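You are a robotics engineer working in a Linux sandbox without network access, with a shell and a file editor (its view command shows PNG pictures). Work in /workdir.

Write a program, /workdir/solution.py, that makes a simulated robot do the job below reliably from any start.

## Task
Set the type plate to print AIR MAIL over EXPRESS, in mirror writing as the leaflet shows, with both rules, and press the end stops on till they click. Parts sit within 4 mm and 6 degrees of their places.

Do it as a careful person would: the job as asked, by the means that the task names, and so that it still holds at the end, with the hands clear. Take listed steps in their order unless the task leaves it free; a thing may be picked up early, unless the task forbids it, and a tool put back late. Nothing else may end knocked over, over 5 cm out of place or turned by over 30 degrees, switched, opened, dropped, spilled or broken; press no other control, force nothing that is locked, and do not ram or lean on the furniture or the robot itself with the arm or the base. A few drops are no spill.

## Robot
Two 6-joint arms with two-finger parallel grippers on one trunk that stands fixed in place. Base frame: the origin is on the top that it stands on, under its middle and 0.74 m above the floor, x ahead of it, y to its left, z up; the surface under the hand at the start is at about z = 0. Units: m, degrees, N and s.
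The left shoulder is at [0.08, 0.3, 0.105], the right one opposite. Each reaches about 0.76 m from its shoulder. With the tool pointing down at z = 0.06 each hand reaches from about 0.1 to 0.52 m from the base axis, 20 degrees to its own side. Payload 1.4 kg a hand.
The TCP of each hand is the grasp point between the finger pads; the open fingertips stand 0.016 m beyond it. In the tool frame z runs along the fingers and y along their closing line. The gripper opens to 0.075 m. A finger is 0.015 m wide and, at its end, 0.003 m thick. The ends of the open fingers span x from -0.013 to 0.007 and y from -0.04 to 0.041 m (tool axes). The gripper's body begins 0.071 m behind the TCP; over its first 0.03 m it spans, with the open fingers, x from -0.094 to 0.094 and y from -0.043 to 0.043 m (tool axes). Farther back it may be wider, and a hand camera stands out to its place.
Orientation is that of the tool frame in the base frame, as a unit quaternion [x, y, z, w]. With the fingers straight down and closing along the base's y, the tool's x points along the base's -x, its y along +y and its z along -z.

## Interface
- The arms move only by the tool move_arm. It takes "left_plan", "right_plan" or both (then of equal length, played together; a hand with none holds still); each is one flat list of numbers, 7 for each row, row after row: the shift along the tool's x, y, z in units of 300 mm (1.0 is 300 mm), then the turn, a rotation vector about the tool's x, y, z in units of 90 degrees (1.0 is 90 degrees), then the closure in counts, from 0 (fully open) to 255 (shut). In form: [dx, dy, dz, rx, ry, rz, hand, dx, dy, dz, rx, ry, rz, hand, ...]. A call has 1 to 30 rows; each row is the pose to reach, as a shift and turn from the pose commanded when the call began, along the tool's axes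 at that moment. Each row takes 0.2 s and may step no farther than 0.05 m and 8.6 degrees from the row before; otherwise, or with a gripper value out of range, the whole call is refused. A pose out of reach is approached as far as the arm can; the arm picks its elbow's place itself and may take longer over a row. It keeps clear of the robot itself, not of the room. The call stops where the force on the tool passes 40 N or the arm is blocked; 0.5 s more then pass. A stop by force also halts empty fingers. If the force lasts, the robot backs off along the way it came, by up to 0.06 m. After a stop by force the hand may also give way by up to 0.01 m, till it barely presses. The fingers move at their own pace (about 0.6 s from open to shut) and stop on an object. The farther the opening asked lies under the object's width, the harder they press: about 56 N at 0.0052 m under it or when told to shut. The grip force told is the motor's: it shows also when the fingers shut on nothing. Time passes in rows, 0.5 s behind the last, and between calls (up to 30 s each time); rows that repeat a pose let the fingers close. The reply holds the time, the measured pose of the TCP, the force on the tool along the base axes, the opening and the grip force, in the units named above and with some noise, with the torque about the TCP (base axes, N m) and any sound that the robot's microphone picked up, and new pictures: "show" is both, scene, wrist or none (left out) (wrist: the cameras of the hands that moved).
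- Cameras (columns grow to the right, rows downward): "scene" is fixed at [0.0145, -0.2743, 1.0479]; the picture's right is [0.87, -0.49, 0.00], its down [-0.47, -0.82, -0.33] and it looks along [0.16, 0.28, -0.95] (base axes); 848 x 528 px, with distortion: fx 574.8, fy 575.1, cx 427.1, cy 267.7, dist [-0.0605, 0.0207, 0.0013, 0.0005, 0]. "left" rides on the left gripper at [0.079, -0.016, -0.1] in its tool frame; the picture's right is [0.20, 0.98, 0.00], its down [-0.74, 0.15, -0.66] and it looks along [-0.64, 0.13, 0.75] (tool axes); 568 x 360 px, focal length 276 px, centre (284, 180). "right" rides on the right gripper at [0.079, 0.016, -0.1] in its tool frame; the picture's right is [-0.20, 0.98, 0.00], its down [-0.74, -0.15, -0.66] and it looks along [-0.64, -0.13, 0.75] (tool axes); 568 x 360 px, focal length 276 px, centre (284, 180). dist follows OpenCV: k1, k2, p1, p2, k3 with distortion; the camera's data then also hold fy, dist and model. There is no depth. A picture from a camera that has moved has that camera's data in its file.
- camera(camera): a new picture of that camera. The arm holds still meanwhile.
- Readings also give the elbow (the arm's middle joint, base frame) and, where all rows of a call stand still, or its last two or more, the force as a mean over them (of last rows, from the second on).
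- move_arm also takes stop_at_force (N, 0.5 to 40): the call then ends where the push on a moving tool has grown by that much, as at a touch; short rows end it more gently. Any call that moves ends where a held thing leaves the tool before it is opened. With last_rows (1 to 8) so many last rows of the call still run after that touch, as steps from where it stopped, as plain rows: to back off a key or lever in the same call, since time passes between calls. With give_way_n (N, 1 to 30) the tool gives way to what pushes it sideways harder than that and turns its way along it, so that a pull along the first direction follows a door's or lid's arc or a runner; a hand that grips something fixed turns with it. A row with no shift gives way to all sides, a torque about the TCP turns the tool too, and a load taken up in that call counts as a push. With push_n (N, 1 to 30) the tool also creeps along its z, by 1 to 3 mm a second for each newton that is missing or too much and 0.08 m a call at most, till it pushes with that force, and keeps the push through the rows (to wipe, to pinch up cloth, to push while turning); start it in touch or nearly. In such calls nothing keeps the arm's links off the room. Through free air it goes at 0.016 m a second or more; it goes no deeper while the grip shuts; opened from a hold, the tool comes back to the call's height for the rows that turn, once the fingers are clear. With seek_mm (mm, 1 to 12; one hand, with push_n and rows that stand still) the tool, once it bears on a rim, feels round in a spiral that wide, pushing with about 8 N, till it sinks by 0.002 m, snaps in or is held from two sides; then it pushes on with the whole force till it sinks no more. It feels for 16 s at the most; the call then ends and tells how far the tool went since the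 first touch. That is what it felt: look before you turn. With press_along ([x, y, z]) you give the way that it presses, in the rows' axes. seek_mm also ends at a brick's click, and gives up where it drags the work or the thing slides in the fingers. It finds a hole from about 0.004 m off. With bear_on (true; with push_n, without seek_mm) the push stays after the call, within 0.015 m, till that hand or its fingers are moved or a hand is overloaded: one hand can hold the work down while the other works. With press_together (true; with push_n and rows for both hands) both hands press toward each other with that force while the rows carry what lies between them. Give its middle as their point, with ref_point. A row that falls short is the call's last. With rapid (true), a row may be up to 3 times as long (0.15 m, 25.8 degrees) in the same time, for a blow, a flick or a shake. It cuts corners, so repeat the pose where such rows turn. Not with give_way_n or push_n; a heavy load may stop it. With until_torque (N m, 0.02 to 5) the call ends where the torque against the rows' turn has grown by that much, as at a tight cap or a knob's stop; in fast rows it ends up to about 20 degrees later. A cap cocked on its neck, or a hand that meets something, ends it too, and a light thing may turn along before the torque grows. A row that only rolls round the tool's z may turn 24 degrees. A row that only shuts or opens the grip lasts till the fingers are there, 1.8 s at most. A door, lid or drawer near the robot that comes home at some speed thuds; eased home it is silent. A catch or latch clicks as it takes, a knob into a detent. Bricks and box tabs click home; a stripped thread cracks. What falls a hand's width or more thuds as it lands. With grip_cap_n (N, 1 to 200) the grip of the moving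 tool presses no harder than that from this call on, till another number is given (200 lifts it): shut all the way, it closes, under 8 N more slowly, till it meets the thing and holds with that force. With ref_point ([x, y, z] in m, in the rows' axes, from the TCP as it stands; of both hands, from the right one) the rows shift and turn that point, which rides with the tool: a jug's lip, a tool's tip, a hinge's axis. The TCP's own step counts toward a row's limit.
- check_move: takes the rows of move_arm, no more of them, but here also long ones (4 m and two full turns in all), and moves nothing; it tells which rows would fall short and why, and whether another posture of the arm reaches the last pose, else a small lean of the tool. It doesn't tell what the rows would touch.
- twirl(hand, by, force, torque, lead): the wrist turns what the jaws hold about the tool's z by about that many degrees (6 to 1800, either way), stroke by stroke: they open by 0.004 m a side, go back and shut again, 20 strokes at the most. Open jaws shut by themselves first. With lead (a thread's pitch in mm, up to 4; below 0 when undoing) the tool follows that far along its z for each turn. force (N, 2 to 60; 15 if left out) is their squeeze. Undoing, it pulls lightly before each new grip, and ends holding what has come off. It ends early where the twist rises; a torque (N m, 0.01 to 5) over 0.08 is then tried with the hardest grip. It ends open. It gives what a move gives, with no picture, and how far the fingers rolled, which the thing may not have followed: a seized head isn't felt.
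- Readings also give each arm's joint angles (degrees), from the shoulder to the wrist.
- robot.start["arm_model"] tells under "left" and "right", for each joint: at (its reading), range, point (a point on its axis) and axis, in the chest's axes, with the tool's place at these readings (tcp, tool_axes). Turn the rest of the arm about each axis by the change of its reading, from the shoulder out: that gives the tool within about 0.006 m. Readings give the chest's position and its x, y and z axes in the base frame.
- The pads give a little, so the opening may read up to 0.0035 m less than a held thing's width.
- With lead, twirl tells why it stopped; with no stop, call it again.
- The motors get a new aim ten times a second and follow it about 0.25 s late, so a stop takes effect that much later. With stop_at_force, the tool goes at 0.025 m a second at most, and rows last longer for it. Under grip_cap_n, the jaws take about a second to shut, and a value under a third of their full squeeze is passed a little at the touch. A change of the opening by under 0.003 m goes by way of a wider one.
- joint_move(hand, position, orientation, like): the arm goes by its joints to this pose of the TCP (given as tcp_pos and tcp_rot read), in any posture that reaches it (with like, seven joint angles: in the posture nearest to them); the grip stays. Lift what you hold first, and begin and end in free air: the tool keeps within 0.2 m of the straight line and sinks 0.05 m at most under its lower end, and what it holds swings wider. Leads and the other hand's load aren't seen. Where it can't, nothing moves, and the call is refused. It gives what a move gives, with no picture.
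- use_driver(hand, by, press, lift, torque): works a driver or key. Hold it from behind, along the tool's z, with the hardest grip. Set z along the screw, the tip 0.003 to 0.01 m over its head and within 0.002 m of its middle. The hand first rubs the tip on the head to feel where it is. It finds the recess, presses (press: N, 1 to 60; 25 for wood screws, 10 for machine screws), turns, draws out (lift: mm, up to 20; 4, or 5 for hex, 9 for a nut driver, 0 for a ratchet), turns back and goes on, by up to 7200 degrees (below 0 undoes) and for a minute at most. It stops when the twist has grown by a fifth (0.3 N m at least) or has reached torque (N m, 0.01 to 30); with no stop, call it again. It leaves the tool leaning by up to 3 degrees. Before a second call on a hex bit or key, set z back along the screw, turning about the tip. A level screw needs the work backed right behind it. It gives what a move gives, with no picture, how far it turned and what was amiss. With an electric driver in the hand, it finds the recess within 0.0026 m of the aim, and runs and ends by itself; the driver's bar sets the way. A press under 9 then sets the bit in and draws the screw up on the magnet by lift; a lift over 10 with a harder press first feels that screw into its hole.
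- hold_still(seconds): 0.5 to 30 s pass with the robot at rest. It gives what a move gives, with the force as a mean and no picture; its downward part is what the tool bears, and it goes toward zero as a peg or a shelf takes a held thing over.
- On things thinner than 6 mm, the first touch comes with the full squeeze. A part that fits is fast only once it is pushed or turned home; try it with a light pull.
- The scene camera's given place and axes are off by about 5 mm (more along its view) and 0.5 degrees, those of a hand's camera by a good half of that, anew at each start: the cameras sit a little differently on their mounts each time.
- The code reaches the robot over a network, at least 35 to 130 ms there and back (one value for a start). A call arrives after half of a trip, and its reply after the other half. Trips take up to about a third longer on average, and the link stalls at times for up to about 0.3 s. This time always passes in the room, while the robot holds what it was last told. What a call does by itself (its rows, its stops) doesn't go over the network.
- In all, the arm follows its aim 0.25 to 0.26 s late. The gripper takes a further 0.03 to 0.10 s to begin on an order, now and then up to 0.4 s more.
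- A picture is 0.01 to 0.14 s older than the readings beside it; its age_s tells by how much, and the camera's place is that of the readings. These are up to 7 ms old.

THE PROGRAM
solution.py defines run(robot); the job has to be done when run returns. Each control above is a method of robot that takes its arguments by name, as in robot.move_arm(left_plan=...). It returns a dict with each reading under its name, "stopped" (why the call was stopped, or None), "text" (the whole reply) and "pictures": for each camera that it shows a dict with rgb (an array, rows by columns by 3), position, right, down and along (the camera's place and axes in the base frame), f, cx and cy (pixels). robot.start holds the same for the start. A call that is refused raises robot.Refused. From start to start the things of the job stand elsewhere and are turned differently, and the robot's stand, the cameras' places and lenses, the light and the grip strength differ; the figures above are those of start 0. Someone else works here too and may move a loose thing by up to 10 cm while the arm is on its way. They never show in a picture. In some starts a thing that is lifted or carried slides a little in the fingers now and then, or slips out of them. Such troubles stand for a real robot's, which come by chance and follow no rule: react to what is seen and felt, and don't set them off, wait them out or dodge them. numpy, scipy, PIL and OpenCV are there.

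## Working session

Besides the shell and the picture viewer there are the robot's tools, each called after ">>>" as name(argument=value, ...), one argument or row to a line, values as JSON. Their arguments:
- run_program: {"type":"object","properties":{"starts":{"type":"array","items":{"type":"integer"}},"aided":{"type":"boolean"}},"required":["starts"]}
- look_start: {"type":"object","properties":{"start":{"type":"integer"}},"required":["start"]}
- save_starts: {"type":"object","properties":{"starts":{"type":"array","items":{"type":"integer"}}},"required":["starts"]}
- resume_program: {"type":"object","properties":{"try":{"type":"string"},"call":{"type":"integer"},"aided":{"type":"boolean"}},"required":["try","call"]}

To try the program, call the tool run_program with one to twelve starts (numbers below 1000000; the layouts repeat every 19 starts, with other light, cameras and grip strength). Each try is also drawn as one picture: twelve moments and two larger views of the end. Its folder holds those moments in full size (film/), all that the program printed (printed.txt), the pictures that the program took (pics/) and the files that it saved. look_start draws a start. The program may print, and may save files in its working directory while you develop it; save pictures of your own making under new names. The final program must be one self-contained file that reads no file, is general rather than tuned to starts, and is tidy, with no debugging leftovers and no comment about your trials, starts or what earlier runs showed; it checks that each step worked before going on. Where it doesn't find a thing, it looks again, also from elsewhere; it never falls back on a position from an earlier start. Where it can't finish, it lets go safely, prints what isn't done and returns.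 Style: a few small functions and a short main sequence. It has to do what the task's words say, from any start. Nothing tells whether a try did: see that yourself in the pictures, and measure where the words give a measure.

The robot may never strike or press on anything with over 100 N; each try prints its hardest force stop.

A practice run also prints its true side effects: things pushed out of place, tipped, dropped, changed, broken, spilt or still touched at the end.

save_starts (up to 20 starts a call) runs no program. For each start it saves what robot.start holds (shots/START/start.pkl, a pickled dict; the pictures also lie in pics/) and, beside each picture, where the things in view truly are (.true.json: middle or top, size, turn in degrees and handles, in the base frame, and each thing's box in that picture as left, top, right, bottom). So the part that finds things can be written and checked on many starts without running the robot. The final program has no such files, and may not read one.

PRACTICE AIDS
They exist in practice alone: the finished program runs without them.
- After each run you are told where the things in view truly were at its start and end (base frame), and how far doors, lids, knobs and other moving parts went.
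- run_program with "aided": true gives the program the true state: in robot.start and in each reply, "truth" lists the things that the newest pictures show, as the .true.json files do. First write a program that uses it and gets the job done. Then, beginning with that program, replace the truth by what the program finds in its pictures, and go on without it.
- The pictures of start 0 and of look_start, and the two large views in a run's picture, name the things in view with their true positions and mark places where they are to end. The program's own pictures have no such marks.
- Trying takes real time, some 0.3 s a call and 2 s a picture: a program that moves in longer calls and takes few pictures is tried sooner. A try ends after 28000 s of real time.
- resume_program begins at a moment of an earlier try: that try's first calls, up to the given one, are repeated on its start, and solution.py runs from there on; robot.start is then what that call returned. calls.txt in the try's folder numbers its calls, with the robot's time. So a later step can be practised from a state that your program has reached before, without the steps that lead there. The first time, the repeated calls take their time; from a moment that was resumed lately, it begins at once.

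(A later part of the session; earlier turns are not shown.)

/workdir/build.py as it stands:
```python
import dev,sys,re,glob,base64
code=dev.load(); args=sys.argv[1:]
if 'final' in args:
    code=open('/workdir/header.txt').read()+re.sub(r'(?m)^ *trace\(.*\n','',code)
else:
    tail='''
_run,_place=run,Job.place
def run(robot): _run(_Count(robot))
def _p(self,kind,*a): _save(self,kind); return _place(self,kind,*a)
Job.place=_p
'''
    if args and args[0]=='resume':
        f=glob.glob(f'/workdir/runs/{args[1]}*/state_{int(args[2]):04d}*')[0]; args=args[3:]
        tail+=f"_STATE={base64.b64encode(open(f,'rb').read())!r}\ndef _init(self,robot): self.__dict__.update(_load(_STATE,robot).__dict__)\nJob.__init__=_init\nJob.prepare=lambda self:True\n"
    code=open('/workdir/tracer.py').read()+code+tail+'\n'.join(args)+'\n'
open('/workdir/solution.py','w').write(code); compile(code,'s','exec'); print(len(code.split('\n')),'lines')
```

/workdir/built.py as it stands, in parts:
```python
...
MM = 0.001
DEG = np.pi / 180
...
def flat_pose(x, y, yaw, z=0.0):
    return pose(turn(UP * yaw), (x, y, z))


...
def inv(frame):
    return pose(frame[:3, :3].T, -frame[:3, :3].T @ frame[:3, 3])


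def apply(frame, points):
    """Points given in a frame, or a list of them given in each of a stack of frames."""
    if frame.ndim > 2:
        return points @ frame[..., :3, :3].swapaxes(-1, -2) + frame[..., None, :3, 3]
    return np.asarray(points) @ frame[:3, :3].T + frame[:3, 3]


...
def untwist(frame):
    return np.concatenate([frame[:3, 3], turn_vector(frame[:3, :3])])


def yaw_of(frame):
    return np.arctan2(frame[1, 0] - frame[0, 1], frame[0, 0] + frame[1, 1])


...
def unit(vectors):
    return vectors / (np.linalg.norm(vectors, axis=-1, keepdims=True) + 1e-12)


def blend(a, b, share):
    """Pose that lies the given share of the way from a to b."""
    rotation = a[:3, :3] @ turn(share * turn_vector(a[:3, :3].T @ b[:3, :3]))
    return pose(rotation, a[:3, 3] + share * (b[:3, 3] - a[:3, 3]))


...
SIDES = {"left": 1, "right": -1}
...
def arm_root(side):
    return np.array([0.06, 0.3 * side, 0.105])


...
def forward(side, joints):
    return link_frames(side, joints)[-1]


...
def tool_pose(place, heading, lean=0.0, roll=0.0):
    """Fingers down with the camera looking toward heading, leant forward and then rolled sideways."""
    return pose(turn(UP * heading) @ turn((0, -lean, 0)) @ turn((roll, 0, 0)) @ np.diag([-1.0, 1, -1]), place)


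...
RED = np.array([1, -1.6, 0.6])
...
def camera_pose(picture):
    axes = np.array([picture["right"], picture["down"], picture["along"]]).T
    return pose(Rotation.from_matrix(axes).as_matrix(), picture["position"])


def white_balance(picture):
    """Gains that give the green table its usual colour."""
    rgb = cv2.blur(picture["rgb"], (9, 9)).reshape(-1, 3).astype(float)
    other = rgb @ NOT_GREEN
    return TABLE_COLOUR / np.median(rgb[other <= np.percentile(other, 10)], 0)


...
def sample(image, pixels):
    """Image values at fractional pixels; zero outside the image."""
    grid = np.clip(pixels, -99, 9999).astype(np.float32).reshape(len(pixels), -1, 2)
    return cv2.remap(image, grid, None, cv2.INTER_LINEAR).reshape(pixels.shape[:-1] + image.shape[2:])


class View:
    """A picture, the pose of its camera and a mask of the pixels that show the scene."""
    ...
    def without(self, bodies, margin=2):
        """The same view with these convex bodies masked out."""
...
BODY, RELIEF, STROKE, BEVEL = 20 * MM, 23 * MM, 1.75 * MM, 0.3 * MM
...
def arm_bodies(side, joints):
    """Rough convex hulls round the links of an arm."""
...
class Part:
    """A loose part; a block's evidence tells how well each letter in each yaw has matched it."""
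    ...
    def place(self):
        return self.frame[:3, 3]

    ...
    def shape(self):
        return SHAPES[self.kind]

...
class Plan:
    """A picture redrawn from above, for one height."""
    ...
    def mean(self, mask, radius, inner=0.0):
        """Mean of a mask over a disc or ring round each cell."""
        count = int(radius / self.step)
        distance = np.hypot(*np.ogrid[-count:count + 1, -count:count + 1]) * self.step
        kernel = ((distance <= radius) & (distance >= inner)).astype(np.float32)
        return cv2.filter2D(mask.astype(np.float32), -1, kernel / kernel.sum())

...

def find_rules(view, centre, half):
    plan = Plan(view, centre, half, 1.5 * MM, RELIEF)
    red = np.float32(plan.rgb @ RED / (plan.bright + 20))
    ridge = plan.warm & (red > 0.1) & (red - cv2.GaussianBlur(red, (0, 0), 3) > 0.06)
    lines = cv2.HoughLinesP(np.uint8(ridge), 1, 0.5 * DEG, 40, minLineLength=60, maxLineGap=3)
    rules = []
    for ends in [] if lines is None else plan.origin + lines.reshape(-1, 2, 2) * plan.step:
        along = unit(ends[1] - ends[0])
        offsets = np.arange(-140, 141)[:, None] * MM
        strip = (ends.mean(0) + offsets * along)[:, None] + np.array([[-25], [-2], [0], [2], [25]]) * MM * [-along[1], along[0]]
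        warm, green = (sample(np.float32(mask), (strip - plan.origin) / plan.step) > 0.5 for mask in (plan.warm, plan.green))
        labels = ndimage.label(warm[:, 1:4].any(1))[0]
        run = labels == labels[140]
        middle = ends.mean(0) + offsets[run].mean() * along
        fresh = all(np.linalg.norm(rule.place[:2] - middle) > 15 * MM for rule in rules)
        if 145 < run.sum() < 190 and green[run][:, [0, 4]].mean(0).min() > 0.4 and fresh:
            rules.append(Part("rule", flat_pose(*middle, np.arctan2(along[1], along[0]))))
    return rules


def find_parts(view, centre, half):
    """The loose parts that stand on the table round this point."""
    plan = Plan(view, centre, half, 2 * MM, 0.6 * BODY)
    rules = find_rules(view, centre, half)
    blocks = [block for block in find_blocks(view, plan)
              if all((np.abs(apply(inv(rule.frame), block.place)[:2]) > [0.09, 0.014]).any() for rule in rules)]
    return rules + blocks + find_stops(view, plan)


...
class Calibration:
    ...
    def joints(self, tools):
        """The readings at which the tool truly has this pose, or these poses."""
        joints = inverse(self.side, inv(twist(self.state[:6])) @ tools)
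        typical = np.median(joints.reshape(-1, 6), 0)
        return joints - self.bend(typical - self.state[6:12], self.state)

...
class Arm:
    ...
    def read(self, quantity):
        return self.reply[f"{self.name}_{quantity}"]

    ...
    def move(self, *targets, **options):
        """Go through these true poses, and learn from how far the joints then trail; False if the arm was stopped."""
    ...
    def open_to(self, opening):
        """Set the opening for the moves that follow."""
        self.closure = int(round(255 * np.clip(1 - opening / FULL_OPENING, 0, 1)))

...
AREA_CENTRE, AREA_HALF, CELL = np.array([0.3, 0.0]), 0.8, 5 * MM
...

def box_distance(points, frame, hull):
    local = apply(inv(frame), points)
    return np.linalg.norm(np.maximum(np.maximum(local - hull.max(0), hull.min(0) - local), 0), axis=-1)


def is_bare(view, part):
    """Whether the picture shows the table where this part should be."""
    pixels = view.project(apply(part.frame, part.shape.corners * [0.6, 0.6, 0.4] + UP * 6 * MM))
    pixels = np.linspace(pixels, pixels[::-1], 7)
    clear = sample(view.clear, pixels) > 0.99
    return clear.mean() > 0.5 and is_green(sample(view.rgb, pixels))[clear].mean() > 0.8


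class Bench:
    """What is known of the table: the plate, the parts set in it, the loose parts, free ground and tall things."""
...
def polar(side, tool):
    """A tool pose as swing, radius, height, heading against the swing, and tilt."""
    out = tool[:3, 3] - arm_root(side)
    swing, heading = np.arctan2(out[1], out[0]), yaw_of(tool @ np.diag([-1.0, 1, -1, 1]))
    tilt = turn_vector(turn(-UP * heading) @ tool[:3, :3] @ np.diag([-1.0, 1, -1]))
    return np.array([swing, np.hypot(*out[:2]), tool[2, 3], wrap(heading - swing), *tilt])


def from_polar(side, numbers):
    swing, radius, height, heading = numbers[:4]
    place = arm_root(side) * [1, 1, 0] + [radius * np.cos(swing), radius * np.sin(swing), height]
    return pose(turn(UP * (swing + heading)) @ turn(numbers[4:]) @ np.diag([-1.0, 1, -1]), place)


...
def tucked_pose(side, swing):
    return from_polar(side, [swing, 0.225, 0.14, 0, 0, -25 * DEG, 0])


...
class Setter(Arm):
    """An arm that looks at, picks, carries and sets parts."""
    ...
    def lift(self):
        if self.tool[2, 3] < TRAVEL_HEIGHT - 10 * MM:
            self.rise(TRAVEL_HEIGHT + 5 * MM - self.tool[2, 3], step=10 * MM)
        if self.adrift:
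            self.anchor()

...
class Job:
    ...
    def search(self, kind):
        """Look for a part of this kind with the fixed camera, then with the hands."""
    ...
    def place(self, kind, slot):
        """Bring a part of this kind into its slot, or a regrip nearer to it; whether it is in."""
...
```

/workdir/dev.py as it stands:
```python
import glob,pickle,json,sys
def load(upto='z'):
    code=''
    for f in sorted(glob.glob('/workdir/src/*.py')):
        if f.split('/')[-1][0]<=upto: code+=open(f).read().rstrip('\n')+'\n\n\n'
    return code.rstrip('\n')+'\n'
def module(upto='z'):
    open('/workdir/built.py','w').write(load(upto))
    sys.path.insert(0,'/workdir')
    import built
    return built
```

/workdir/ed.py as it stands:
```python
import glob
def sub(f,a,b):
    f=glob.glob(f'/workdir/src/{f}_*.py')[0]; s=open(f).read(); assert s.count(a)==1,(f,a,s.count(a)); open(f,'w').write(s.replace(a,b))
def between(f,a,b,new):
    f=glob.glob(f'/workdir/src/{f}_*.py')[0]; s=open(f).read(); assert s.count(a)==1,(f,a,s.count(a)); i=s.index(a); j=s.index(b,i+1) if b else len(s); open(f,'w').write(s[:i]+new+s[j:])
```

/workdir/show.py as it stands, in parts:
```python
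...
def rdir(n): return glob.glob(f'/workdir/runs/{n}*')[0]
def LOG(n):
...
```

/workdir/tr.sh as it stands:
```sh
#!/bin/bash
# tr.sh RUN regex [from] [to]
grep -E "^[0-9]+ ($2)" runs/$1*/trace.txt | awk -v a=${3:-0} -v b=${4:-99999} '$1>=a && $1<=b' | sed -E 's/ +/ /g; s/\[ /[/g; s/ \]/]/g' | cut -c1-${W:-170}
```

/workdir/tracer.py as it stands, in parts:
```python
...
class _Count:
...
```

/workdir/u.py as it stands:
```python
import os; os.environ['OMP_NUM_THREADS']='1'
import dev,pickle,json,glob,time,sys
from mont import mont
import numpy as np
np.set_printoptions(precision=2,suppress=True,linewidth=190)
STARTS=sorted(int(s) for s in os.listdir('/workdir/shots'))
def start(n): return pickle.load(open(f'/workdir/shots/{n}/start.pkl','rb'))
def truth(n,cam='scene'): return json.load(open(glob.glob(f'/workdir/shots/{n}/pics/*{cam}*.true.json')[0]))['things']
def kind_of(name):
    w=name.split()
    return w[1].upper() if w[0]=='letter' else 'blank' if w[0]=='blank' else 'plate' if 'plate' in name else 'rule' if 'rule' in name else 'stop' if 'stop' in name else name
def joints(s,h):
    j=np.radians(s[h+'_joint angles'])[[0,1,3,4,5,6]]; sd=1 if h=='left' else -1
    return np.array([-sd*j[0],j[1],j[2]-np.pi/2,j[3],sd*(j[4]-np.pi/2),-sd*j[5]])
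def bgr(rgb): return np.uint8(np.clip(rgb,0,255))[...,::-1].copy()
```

View /workdir/v/m.png

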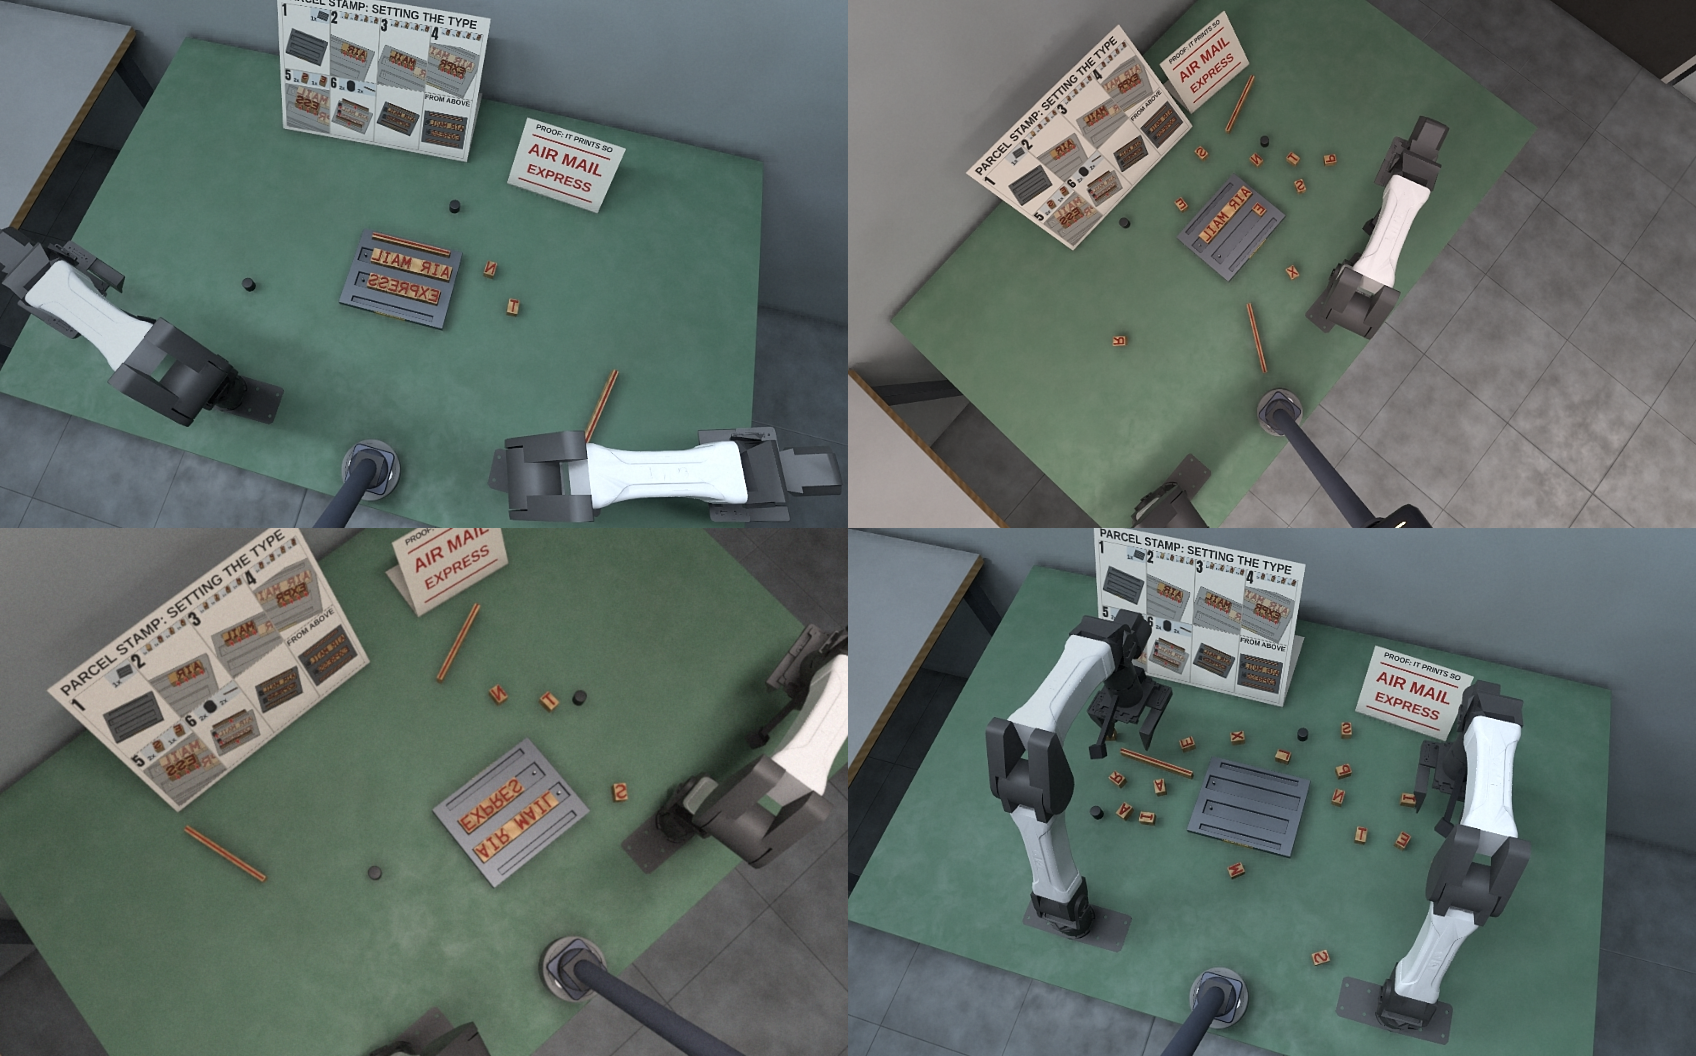

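```bash
cd /workdir && grep "arm was blocked" runs/031_start15/texts.txt | cut -c1-420; W=150 ./tr.sh 031_start15 "move|part|stopped|setback" 337 341;  W=150 ./tr.sh 031_start10 "move|part|stopped|setback|grasp" 526 535; cat > e1.py <<'E'
def run(robot):
    import json,re
    robot=_Count(robot); bench=Bench(); arms=[Setter(robot,n,bench) for n in SIDES]; out=[]
    for a in arms: a.lift(); a.move(tucked_pose(a.side,0)); 
    arms[0].move(*[tucked_pose(1,s*DEG) for s in (25,50,75)])
    a=arms[1]; a.move(from_polar(-1,[0,.25,.1,0,0,0,0])); a.open_to(.044)
    def ask(tools):
        rows=[np.append(untwist(inv(a.command)@t)/np.repeat([.3,np.pi/2],3),a.closure) for t in tools]
        try: return robot.check_move(right_plan=np.ravel(rows).tolist())['text']
        except robot.Refused as x: return 'REFUSED '+str(x)
    for az in (0,45):
      for z in (.016,.066):
        for h in range(-120,121,30):
          for lean in (-45,-30,-15,0,15,30,45):
            R=np.arange(.2,.055,-.005)
            T=[tool_pose(arm_root(-1)*[1,1,0]+[r*np.cos(az*DEG),r*np.sin(az*DEG),z],(az+h)*DEG,lean*DEG) for r in R]
            out.append((az,z,h,lean,ask(T)))
    json.dump(out,open('out.json','w')); print(out[31][-1][:700])
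E
python3 build.py "$(cat e1.py)"
```

```text
254 #338 move_arm time_s: 512.9 | right joints allow a turn about the tool's z of: [20.0, 0.0] | stops so far: 1 | stopped in row 25 (right hand): the arm was blocked (arm near the robot's body); the commanded pose is now the measured one
337 move X cost 2.18 right (0.178,-0.248,71) lean 25 w 28 spot None
338 stopped R t=512.9 stopped in row 25 (right hand): the arm was blocked (arm near the robot's body); the commanded pose is now the measured one [-0.
339 setback the way is blocked
341 move X cost 2.33 right (0.178,-0.248,71) lean 15 w 28 spot None
526 move S cost 9.06 right (0.155,-0.297,120) lean -30 w 28 spot (0.165,0.000,150)
527 part R t=861.4 S(0.155,-0.296,120) 69 1.00 [0.4 -0.3 2.2 -0.5 -0.5 -1.1]
528 part R t=863.2 S(0.155,-0.297,119) 69 1.00 [1.2 0.2 1.6 0.3 0. -0.]
529 part R t=864.6 S(0.155,-0.296,119) 68 1.00 [0.6 0.2 0.9 0.3 -0.5 0.]
530 grasp R t=864.6 [-0.3 0. 0.2 0. 0. 0.]
534 move S cost 0.01 right (0.166,0.000,-30) lean 15 w 28 spot None
535 part R t=886.6 S(0.170,0.000,-30) 62 0.95 [-0.7 0.3 -1.4 0.2 0. -0.3]
1686 lines
```

>>> run_program(
  starts=[15],
)

```text
start 15: the program ran to its end; ended at 22 s after 258 calls; force stops 0; side effects: none; picture: runs/032_start15/film.png
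truly, at the start (base frame, m): type plate middle [0.36, -0.25, 0.011], turned -90.0 degrees; letter a type block middle [0.479, 0.052, 0.012], turned -162.0 degrees; letter i type block middle [0.528, -0.612, 0.012], turned 79.0 degrees; letter r type block middle [0.379, 0.118, 0.012], turned 132.0 degrees; blank type block middle [0.231, -0.628, 0.01], turned 129.0 degrees; letter m type block middle [0.361, 0.065, 0.012], turned -121.0 degrees; letter a type block middle [0.308, 0.039, 0.012], turned -136.0 degrees; letter i type block middle [0.429, 0.022, 0.012], turned 132.0 degrees; letter l type block middle [0.49, -0.112, 0.012], turned 2.0 degrees; letter e type block middle [0.218, -0.513, 0.012], turned -10.0 degrees; letter x type block middle [0.178, -0.259, 0.012], turned -108.0 degrees; letter p type block middle [0.286, -0.531, 0.012], turned 139.0 degrees; letter r type block middle [0.234, 0.081, 0.012], turned -38.0 degrees; letter e type block middle [0.486, -0.214, 0.012], turned -102.0 degrees; letter s type block middle [0.536, -0.342, 0.012], turned 86.0 degrees; type rule middle [0.144, -0.091, 0.012], turned 144.0 degrees
truly, at the end (base frame, m): type plate middle [0.36, -0.25, 0.011], turned -90.0 degrees; letter a type block middle [0.479, 0.052, 0.012], turned -162.0 degrees; letter i type block middle [0.528, -0.612, 0.012], turned 79.0 degrees; letter r type block middle [0.379, 0.118, 0.012], turned 132.0 degrees; blank type block middle [0.231, -0.628, 0.01], turned 129.0 degrees; letter m type block middle [0.361, 0.065, 0.012], turned -121.0 degrees; letter a type block middle [0.308, 0.039, 0.012], turned -136.0 degrees; letter i type block middle [0.429, 0.022, 0.012], turned 132.0 degrees; letter l type block middle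 [0.49, -0.112, 0.012], turned 2.0 degrees; letter e type block middle [0.218, -0.513, 0.012], turned -10.0 degrees; letter x type block middle [0.178, -0.259, 0.012], turned -108.0 degrees; letter p type block middle [0.286, -0.531, 0.012], turned 139.0 degrees; letter r type block middle [0.234, 0.081, 0.012], turned -38.0 degrees; letter e type block middle [0.486, -0.214, 0.012], turned -102.0 degrees; letter s type block middle [0.536, -0.342, 0.012], turned 86.0 degrees; letter s type block middle [0.299, -0.432, 0.012], turned 61.0 degrees
right hand would fall short: row 9, 10, 11, 12, 13, 14, 15, 16, 17, 18, 19, 20, 21, 22, 23, 24, 25, 26, 27, 28, 29, 30 (row 9: the arm would meet the robot's body; short by 0.005 m and 0.0 degrees; no clear posture reaches the last pose from here)
```

```bash
cd /workdir && cat > t50.py <<'E'
import json,re,numpy as np,collections
O=json.load(open('runs/032_start15/out.json')); R=np.arange(.2,.055,-.005); T={}
why=collections.Counter()
for az,z,h,lean,t in O:
    m=re.search(r'\(row (\d+): ([^;]*);',t)
    if m: why[m.group(2)]+=1; rows=list(map(int,re.search(r'short: row ([\d, ]+)',t).group(1).replace(' ','').split(',')));
    else: why[t[:50]]+=1
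    T[az,z,h,lean]=(f"{R[int(m.group(1))-1]*1000:.0f}"+('' if 'body' in m.group(2) else m.group(2).split()[-1][0])) if m else '-'
print(why)
if __name__=='__main__':
  for z in (.016,.066):
    print('z',z,'  lean -45..45, az 0 | az 45')
    for h in range(-120,121,30): print(f'{h:5d}',' | '.join(' '.join(f'{T[az,z,h,l]:>4}' for l in range(-45,46,15)) for az in (0,45)))
E
python3 t50.py
```

```text
Counter({"the arm would meet the robot's body": 214, 'joint 6 at its end (1 is at the shoulder)': 31, 'joint 4 at its end (1 is at the shoulder)': 6, 'joint 4, 6 at its end (1 is at the shoulder)': 1})
z 0.016   lean -45..45, az 0 | az 45
 -120  125  140  145  140 195s 200s 200s |  125  130  135  140 200s 200s 200s
  -90  100  110  120  125  125  125 195s |   90  110  120  125  135  145 200s
  -60   75   75   90  110  125  125  120 |   60   70   90  110  125  125  150
  -30   55   65   80  105  115  150  165 |   60   65   80  105  115  190  200
    0   70  100  130  160  190  200  185 |   80  100  130  160  190  200  200
   30   80  105  135  150  170  165  175 |  105  110  130  150  170  160  160
   60   90  100   90  110  120  120  120 |  125  130  130  135  130  130  130
   90  105  105  115  120  125  125 195s |  165  150  150  145  140  130 200s
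  120  125  150  145  145 195s 200s 200s |  185  195  195  160 200s 200s 200s
z 0.066   lean -45..45, az 0 | az 45
 -120  145  145  150  140 195s 200s 200s |  140  145  145  140 200s 200s 200s
  -90  110  115  120  120  120  120 195s |  115  115  120  120  120  120 200s
  -60   85   95  100  110  120  130  135 |   85   95  100  110  120  130  135
  -30 200s   65   70   80   90  105  130 | 200s   80   80   80   90  105  130
    0 200s   85  100  135  170  200  200 | 200s  100  100  135  170  200  200
   30 200s   90  100  130  150  175  175 | 200s  115  115  130  150  175  200
   60   85   90  100  110  125  135  140 |  120  115  115  115  125  135  140
   90  110  115  115  120  120  120 195s |  145  120  115  120  120  120 200s
  120  150  145  150  140 195s 200s 200s |  195  145  150  145 200s 200s 200s
```

```bash
cd /workdir && cat > t51.py <<'E'
from show import *
import re
for run in ('031_start17','031_start15','031_start10'):
    L=LOG(run); X=open(rdir(run)+'/texts.txt').read().split('\n')
    for e in L:
        if e['tag']=='stopped' and e['n']<530:
            sd=SIDES[e['h']]; t=[x for x in X if f"#{e['n']} " in x][-1]
            if 'body' not in t: continue
            p=polar(sd,forward(sd,e['joints'])); q=polar(sd,e['tool'])
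            print(run[-2:],e['n'],e['h'][0],f"az {p[0]/DEG:.0f} r {p[1]*1000:.0f} (true {q[1]*1000:.0f}) z {p[2]*1000:.0f} head {p[3]/DEG:.0f} lean {-p[5]/DEG:.0f} open {e['opening']*1000:.0f}",re.search(r'row [\d, ]+',t).group(0),re.findall(r'short by ([\d.]+)',t))
E
python3 t51.py
```

```text
17 459 r az 24 r 118 (true 124) z 77 head -57 lean 4 open 75 row 18  ['0.009']
17 463 r az 19 r 117 (true 125) z 83 head -58 lean 5 open 75 row 16  ['0.016']
17 467 r az 19 r 108 (true 119) z 75 head -57 lean -10 open 75 row 16  ['0.006']
17 471 r az 21 r 109 (true 120) z 73 head -58 lean -10 open 75 row 16  ['0.006']
17 475 r az 19 r 102 (true 117) z 74 head -57 lean -24 open 75 row 15  ['0.013']
17 479 r az 21 r 103 (true 117) z 71 head -58 lean -25 open 75 row 16  ['0.007']
17 484 r az 29 r 105 (true 116) z 48 head 25 lean -26 open 44 row 4  ['0.011']
17 488 r az 13 r 133 (true 139) z 89 head -56 lean 19 open 75 row 17  ['0.012']
17 492 r az 19 r 124 (true 130) z 88 head -60 lean 19 open 75 row 17  ['0.023']
17 497 r az 27 r 100 (true 111) z 63 head 26 lean -27 open 44 row 2  ['0.007']
15 308 r az 20 r 120 (true 124) z 79 head 48 lean 19 open 44 row 1  ['0.003']
15 313 r az 22 r 123 (true 127) z 65 head 47 lean 18 open 44 row 3  ['0.008']
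15 318 r az 20 r 121 (true 126) z 84 head 50 lean 28 open 44 row 1  ['0.007']
15 323 r az 25 r 121 (true 129) z 45 head 43 lean -11 open 44 row 4  ['0.004']
15 328 r az 23 r 116 (true 124) z 47 head 46 lean -11 open 44 row 4  ['0.007']
15 334 r az 22 r 120 (true 125) z 36 head 47 lean 4 open 44 row 2  ['0.008']
15 338 r az 10 r 131 (true 134) z 88 head 52 lean 27 open 75 row 25  []
15 343 r az 19 r 119 (true 123) z 82 head 50 lean 18 open 44 row 1  ['0.007']
15 349 r az 24 r 122 (true 128) z 34 head 45 lean 4 open 44 row 2  ['0.007']
15 354 r az 22 r 123 (true 128) z 70 head 48 lean 18 open 44 row 3  ['0.011']
10 183 l az 28 r 116 (true 115) z 79 head 57 lean 1 open 75 row 9  ['0.004']
10 342 r az 38 r 126 (true 119) z 79 head 77 lean 2 open 44 row 1  ['0.009']
10 347 r az 41 r 126 (true 121) z 56 head 77 lean -13 open 44 row 3  ['0.005']
10 352 r az 40 r 124 (true 121) z 65 head 78 lean -28 open 44 row 2  ['0.008']
10 357 r az 36 r 128 (true 120) z 79 head 84 lean 15 open 44 row 1  ['0.008']
10 499 r az 1 r 115 (true 106) z 78 head -53 lean 4 open 75 row 21  ['0.014']
10 503 r az -3 r 100 (true 95) z 71 head -56 lean -26 open 75 row 14  ['0.004']
10 507 r az -6 r 114 (true 105) z 79 head -54 lean 4 open 75 row 13  ['0.014']
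10 511 r az -5 r 108 (true 101) z 76 head -54 lean -10 open 75 row 14  ['0.011']
10 515 r az -5 r 105 (true 99) z 73 head -54 lean -11 open 75 row 13  ['0.004']
10 519 r az -6 r 114 (true 105) z 80 head -54 lean 4 open 75 row 14  ['0.017']
10 523 r az -4 r 100 (true 96) z 72 head -55 lean -26 open 75 row 14  ['0.008']
```

```bash
cd /workdir && python3 - <<'E'
from ed import *
between('e','def find_rules(','def find_parts(','''def find_rules(view, centre, half):
    """Rules by their long red stroke; one end may be hidden."""
    plan = Plan(view, centre, half, 1.5 * MM, RELIEF)
    red = np.float32(plan.rgb @ RED / (plan.bright + 20))
    ridge = plan.warm & (red > 0.1) & (red - cv2.GaussianBlur(red, (0, 0), 3) > 0.06)
    lines = cv2.HoughLinesP(np.uint8(ridge), 1, 0.5 * DEG, 30, minLineLength=40, maxLineGap=3)
    rules, offsets = [], np.arange(-170, 171) * MM
    segments = [] if lines is None else plan.origin + lines.reshape(-1, 2, 2) * plan.step
    for a, b in sorted(segments, key=lambda ends: -np.linalg.norm(ends[1] - ends[0])):
        along = unit(b - a)
        across = np.outer([-25 * MM, -2 * MM, 0, 2 * MM, 25 * MM], [-along[1], along[0]])
        strip = ((a + b) / 2 + np.outer(offsets, along))[:, None] + across
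        ink, warm, green, clear = (sample(np.float32(mask), (strip - plan.origin) / plan.step) > 0.5
                                   for mask in (ridge, plan.warm, plan.green, plan.clear))
        labels = ndimage.label(warm[:, 1:4].any(1))[0]
        run = np.flatnonzero((labels == labels[170]) & ink[:, 1:4].any(1))
        if len(run) < 60 or (green | ~clear)[run][:, [0, 4]].mean(0).min() < 0.4 or green[run][:, [0, 4]].mean() < 0.3:
            continue
        shown = [clear[max(run[0] - 7, 0):run[0] + 1, 1:4].all(), clear[run[-1]:run[-1] + 8, 1:4].all()]
        guesses = np.array([offsets[run[0]] + 78 * MM, offsets[run[-1]] - 78 * MM])[shown]
        if len(guesses) and np.ptp(guesses) < 25 * MM:
            rule = Part("rule", flat_pose(*((a + b) / 2 + guesses.mean() * along), np.arctan2(along[1], along[0])))
            if all(box_distance(rule.place, other.frame, other.shape.hull) > 8 * MM for other in rules):
                rules.append(rule)
    return rules


''')
between('h','def box_distance','def is_bare','')
sub('a','def blend(a, b, share):','''def box_distance(points, frame, hull):
    local = apply(inv(frame), points)
    return np.linalg.norm(np.maximum(np.maximum(local - hull.max(0), hull.min(0) - local), 0), axis=-1)


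def blend(a, b, share):''')
E
cat > t52.py <<'E'
from show import *
import multiprocessing as mp
def one(n):
    s=start(n); p=s['pictures']['scene']; v=View(p,camera_pose(p),white_balance(p)).without([b for h in SIDES for b in arm_bodies(SIDES[h],joints(s,h))])
    R=find_rules(v,AREA_CENTRE,.65); return n,[f"({r.place[0]:.3f},{r.place[1]:.3f},{yaw_of(r.frame)/DEG:.0f})" for r in R]
R=dict(mp.Pool(2).map(one,STARTS))
for k in range(19): print(k,' | '.join(' '.join(sorted(R[n])) for n in STARTS if n%19==k))
L=LOG('031_start12'); 
for f in sorted(glob.glob('runs/031_start12/pics/*scene*.png'))[:3]:
    m=json.load(open(f[:-4]+'.json')); m['rgb']=cv2.imread(f)[...,::-1]
E
python3 t52.py
```

```text
0 (0.371,0.179,-13) (0.448,-0.183,-83) | (0.390,0.176,-14) (0.463,-0.189,-86)
1 (0.506,0.118,84) | (0.471,-0.400,-66) (0.520,0.099,82)
2 (0.444,0.326,78)
3 (0.534,0.137,-84)
4 (0.502,0.052,82)
5 (0.413,-0.330,-25)
6 (0.121,0.064,-17) (0.709,-0.269,-56) | (0.110,0.064,-17) (0.707,-0.266,-56) | (0.115,0.041,-16) (0.698,-0.285,-56)
7 (0.501,-0.096,-80)
8 (0.492,0.085,-88)
9 (0.190,-0.138,-7) (0.509,0.541,89)
10 (0.397,0.316,1) (0.443,-0.112,78) | (0.446,-0.104,77)
11 (0.351,0.026,-26) (0.699,-0.317,-58) | (0.336,0.037,-24) (0.686,-0.301,-57)
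12 (0.393,0.257,86) | (0.408,0.254,85)
13 (0.426,-0.429,-2) (0.436,0.100,-61) | (0.452,0.110,-60)
14 (0.418,0.050,-26) (0.732,-0.304,61) | (0.416,0.055,-24) (0.728,-0.297,62)
15 (0.143,-0.076,-36) (0.543,-0.493,-74)
16 (0.331,0.213,26) (0.786,0.200,40) | (0.338,0.215,26) (0.800,0.203,41) | (0.340,0.214,26) (0.799,0.204,40) | (0.341,0.214,25) (0.801,0.206,39)
17 (0.554,-0.224,-65)
18 (0.341,-0.443,1) | (0.147,-0.259,-58) (0.333,-0.441,-2) | (0.344,-0.442,-2)
```

```bash
cd /workdir && ls && wc -l src/*.py && cat build.py && cat ed.py
```

```text
__pycache__
ba.pkl
blk.py
build.py
built.py
cal0.pkl
cal10.pkl
cal5.pkl
dev.py
ds_way.pkl
e1.py
e2.py
e3.py
e4.py
e5.py
ed.py
exp.py
exp2.py
fin.py
glyphs.pkl
mont.py
o0.txt
o10.txt
o5.txt
pics
runs
shots
show.py
sm.py
solution.py
src
st.py
start0
t1.py
t10.py
t11.py
t12.py
t13.py
t14.py
t15.py
t16.py
t17.py
t18.py
t19.py
t2.py
t20.py
t21.py
t22.py
t23.py
t24.py
t25.py
t26.py
t27.py
t28.py
t29.py
t3.py
t30.py
t31.py
t32.py
t33.py
t34.py
t35.py
t36.py
t37.py
t38.py
t4.py
t40.py
t41.py
t42.py
t43.py
t44.py
t45.py
t46.py
t47.py
t5.py
t50.py
t51.py
t52.py
t6.py
t7.py
t8.py
t9.py
tr.sh
tracer.py
u.py
v
   89 src/a_geom.py
   55 src/b_kin.py
  152 src/c_view.py
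  202 src/d_shapes.py
  209 src/e_find.py
  173 src/g_arm.py
  126 src/h_bench.py
  181 src/i_plan.py
  292 src/j_hand.py
  125 src/k_job.py
 1604 total
import dev,sys,re,glob,base64
code=dev.load(); args=sys.argv[1:]
if 'final' in args:
    code=open('/workdir/header.txt').read()+re.sub(r'(?m)^ *trace\(.*\n','',code)
else:
    tail='''
_run,_place=run,Job.place
def run(robot): _run(_Count(robot))
def _p(self,kind,*a): _save(self,kind); return _place(self,kind,*a)
Job.place=_p
'''
    if args and args[0]=='resume':
        f=glob.glob(f'/workdir/runs/{args[1]}*/state_{int(args[2]):04d}*')[0]; args=args[3:]
        tail+=f"_STATE={base64.b64encode(open(f,'rb').read())!r}\ndef _init(self,robot): self.__dict__.update(_load(_STATE,robot).__dict__)\nJob.__init__=_init\nJob.prepare=lambda self:True\n"
    code=open('/workdir/tracer.py').read()+code+tail+'\n'.join(args)+'\n'
open('/workdir/solution.py','w').write(code); compile(code,'s','exec'); print(len(code.split('\n')),'lines')
import glob
def sub(f,a,b):
    f=glob.glob(f'/workdir/src/{f}_*.py')[0]; s=open(f).read(); assert s.count(a)==1,(f,a,s.count(a)); open(f,'w').write(s.replace(a,b))
def between(f,a,b,new):
    f=glob.glob(f'/workdir/src/{f}_*.py')[0]; s=open(f).read(); assert s.count(a)==1,(f,a,s.count(a)); i=s.index(a); j=s.index(b,i+1) if b else len(s); open(f,'w').write(s[:i]+new+s[j:])
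```

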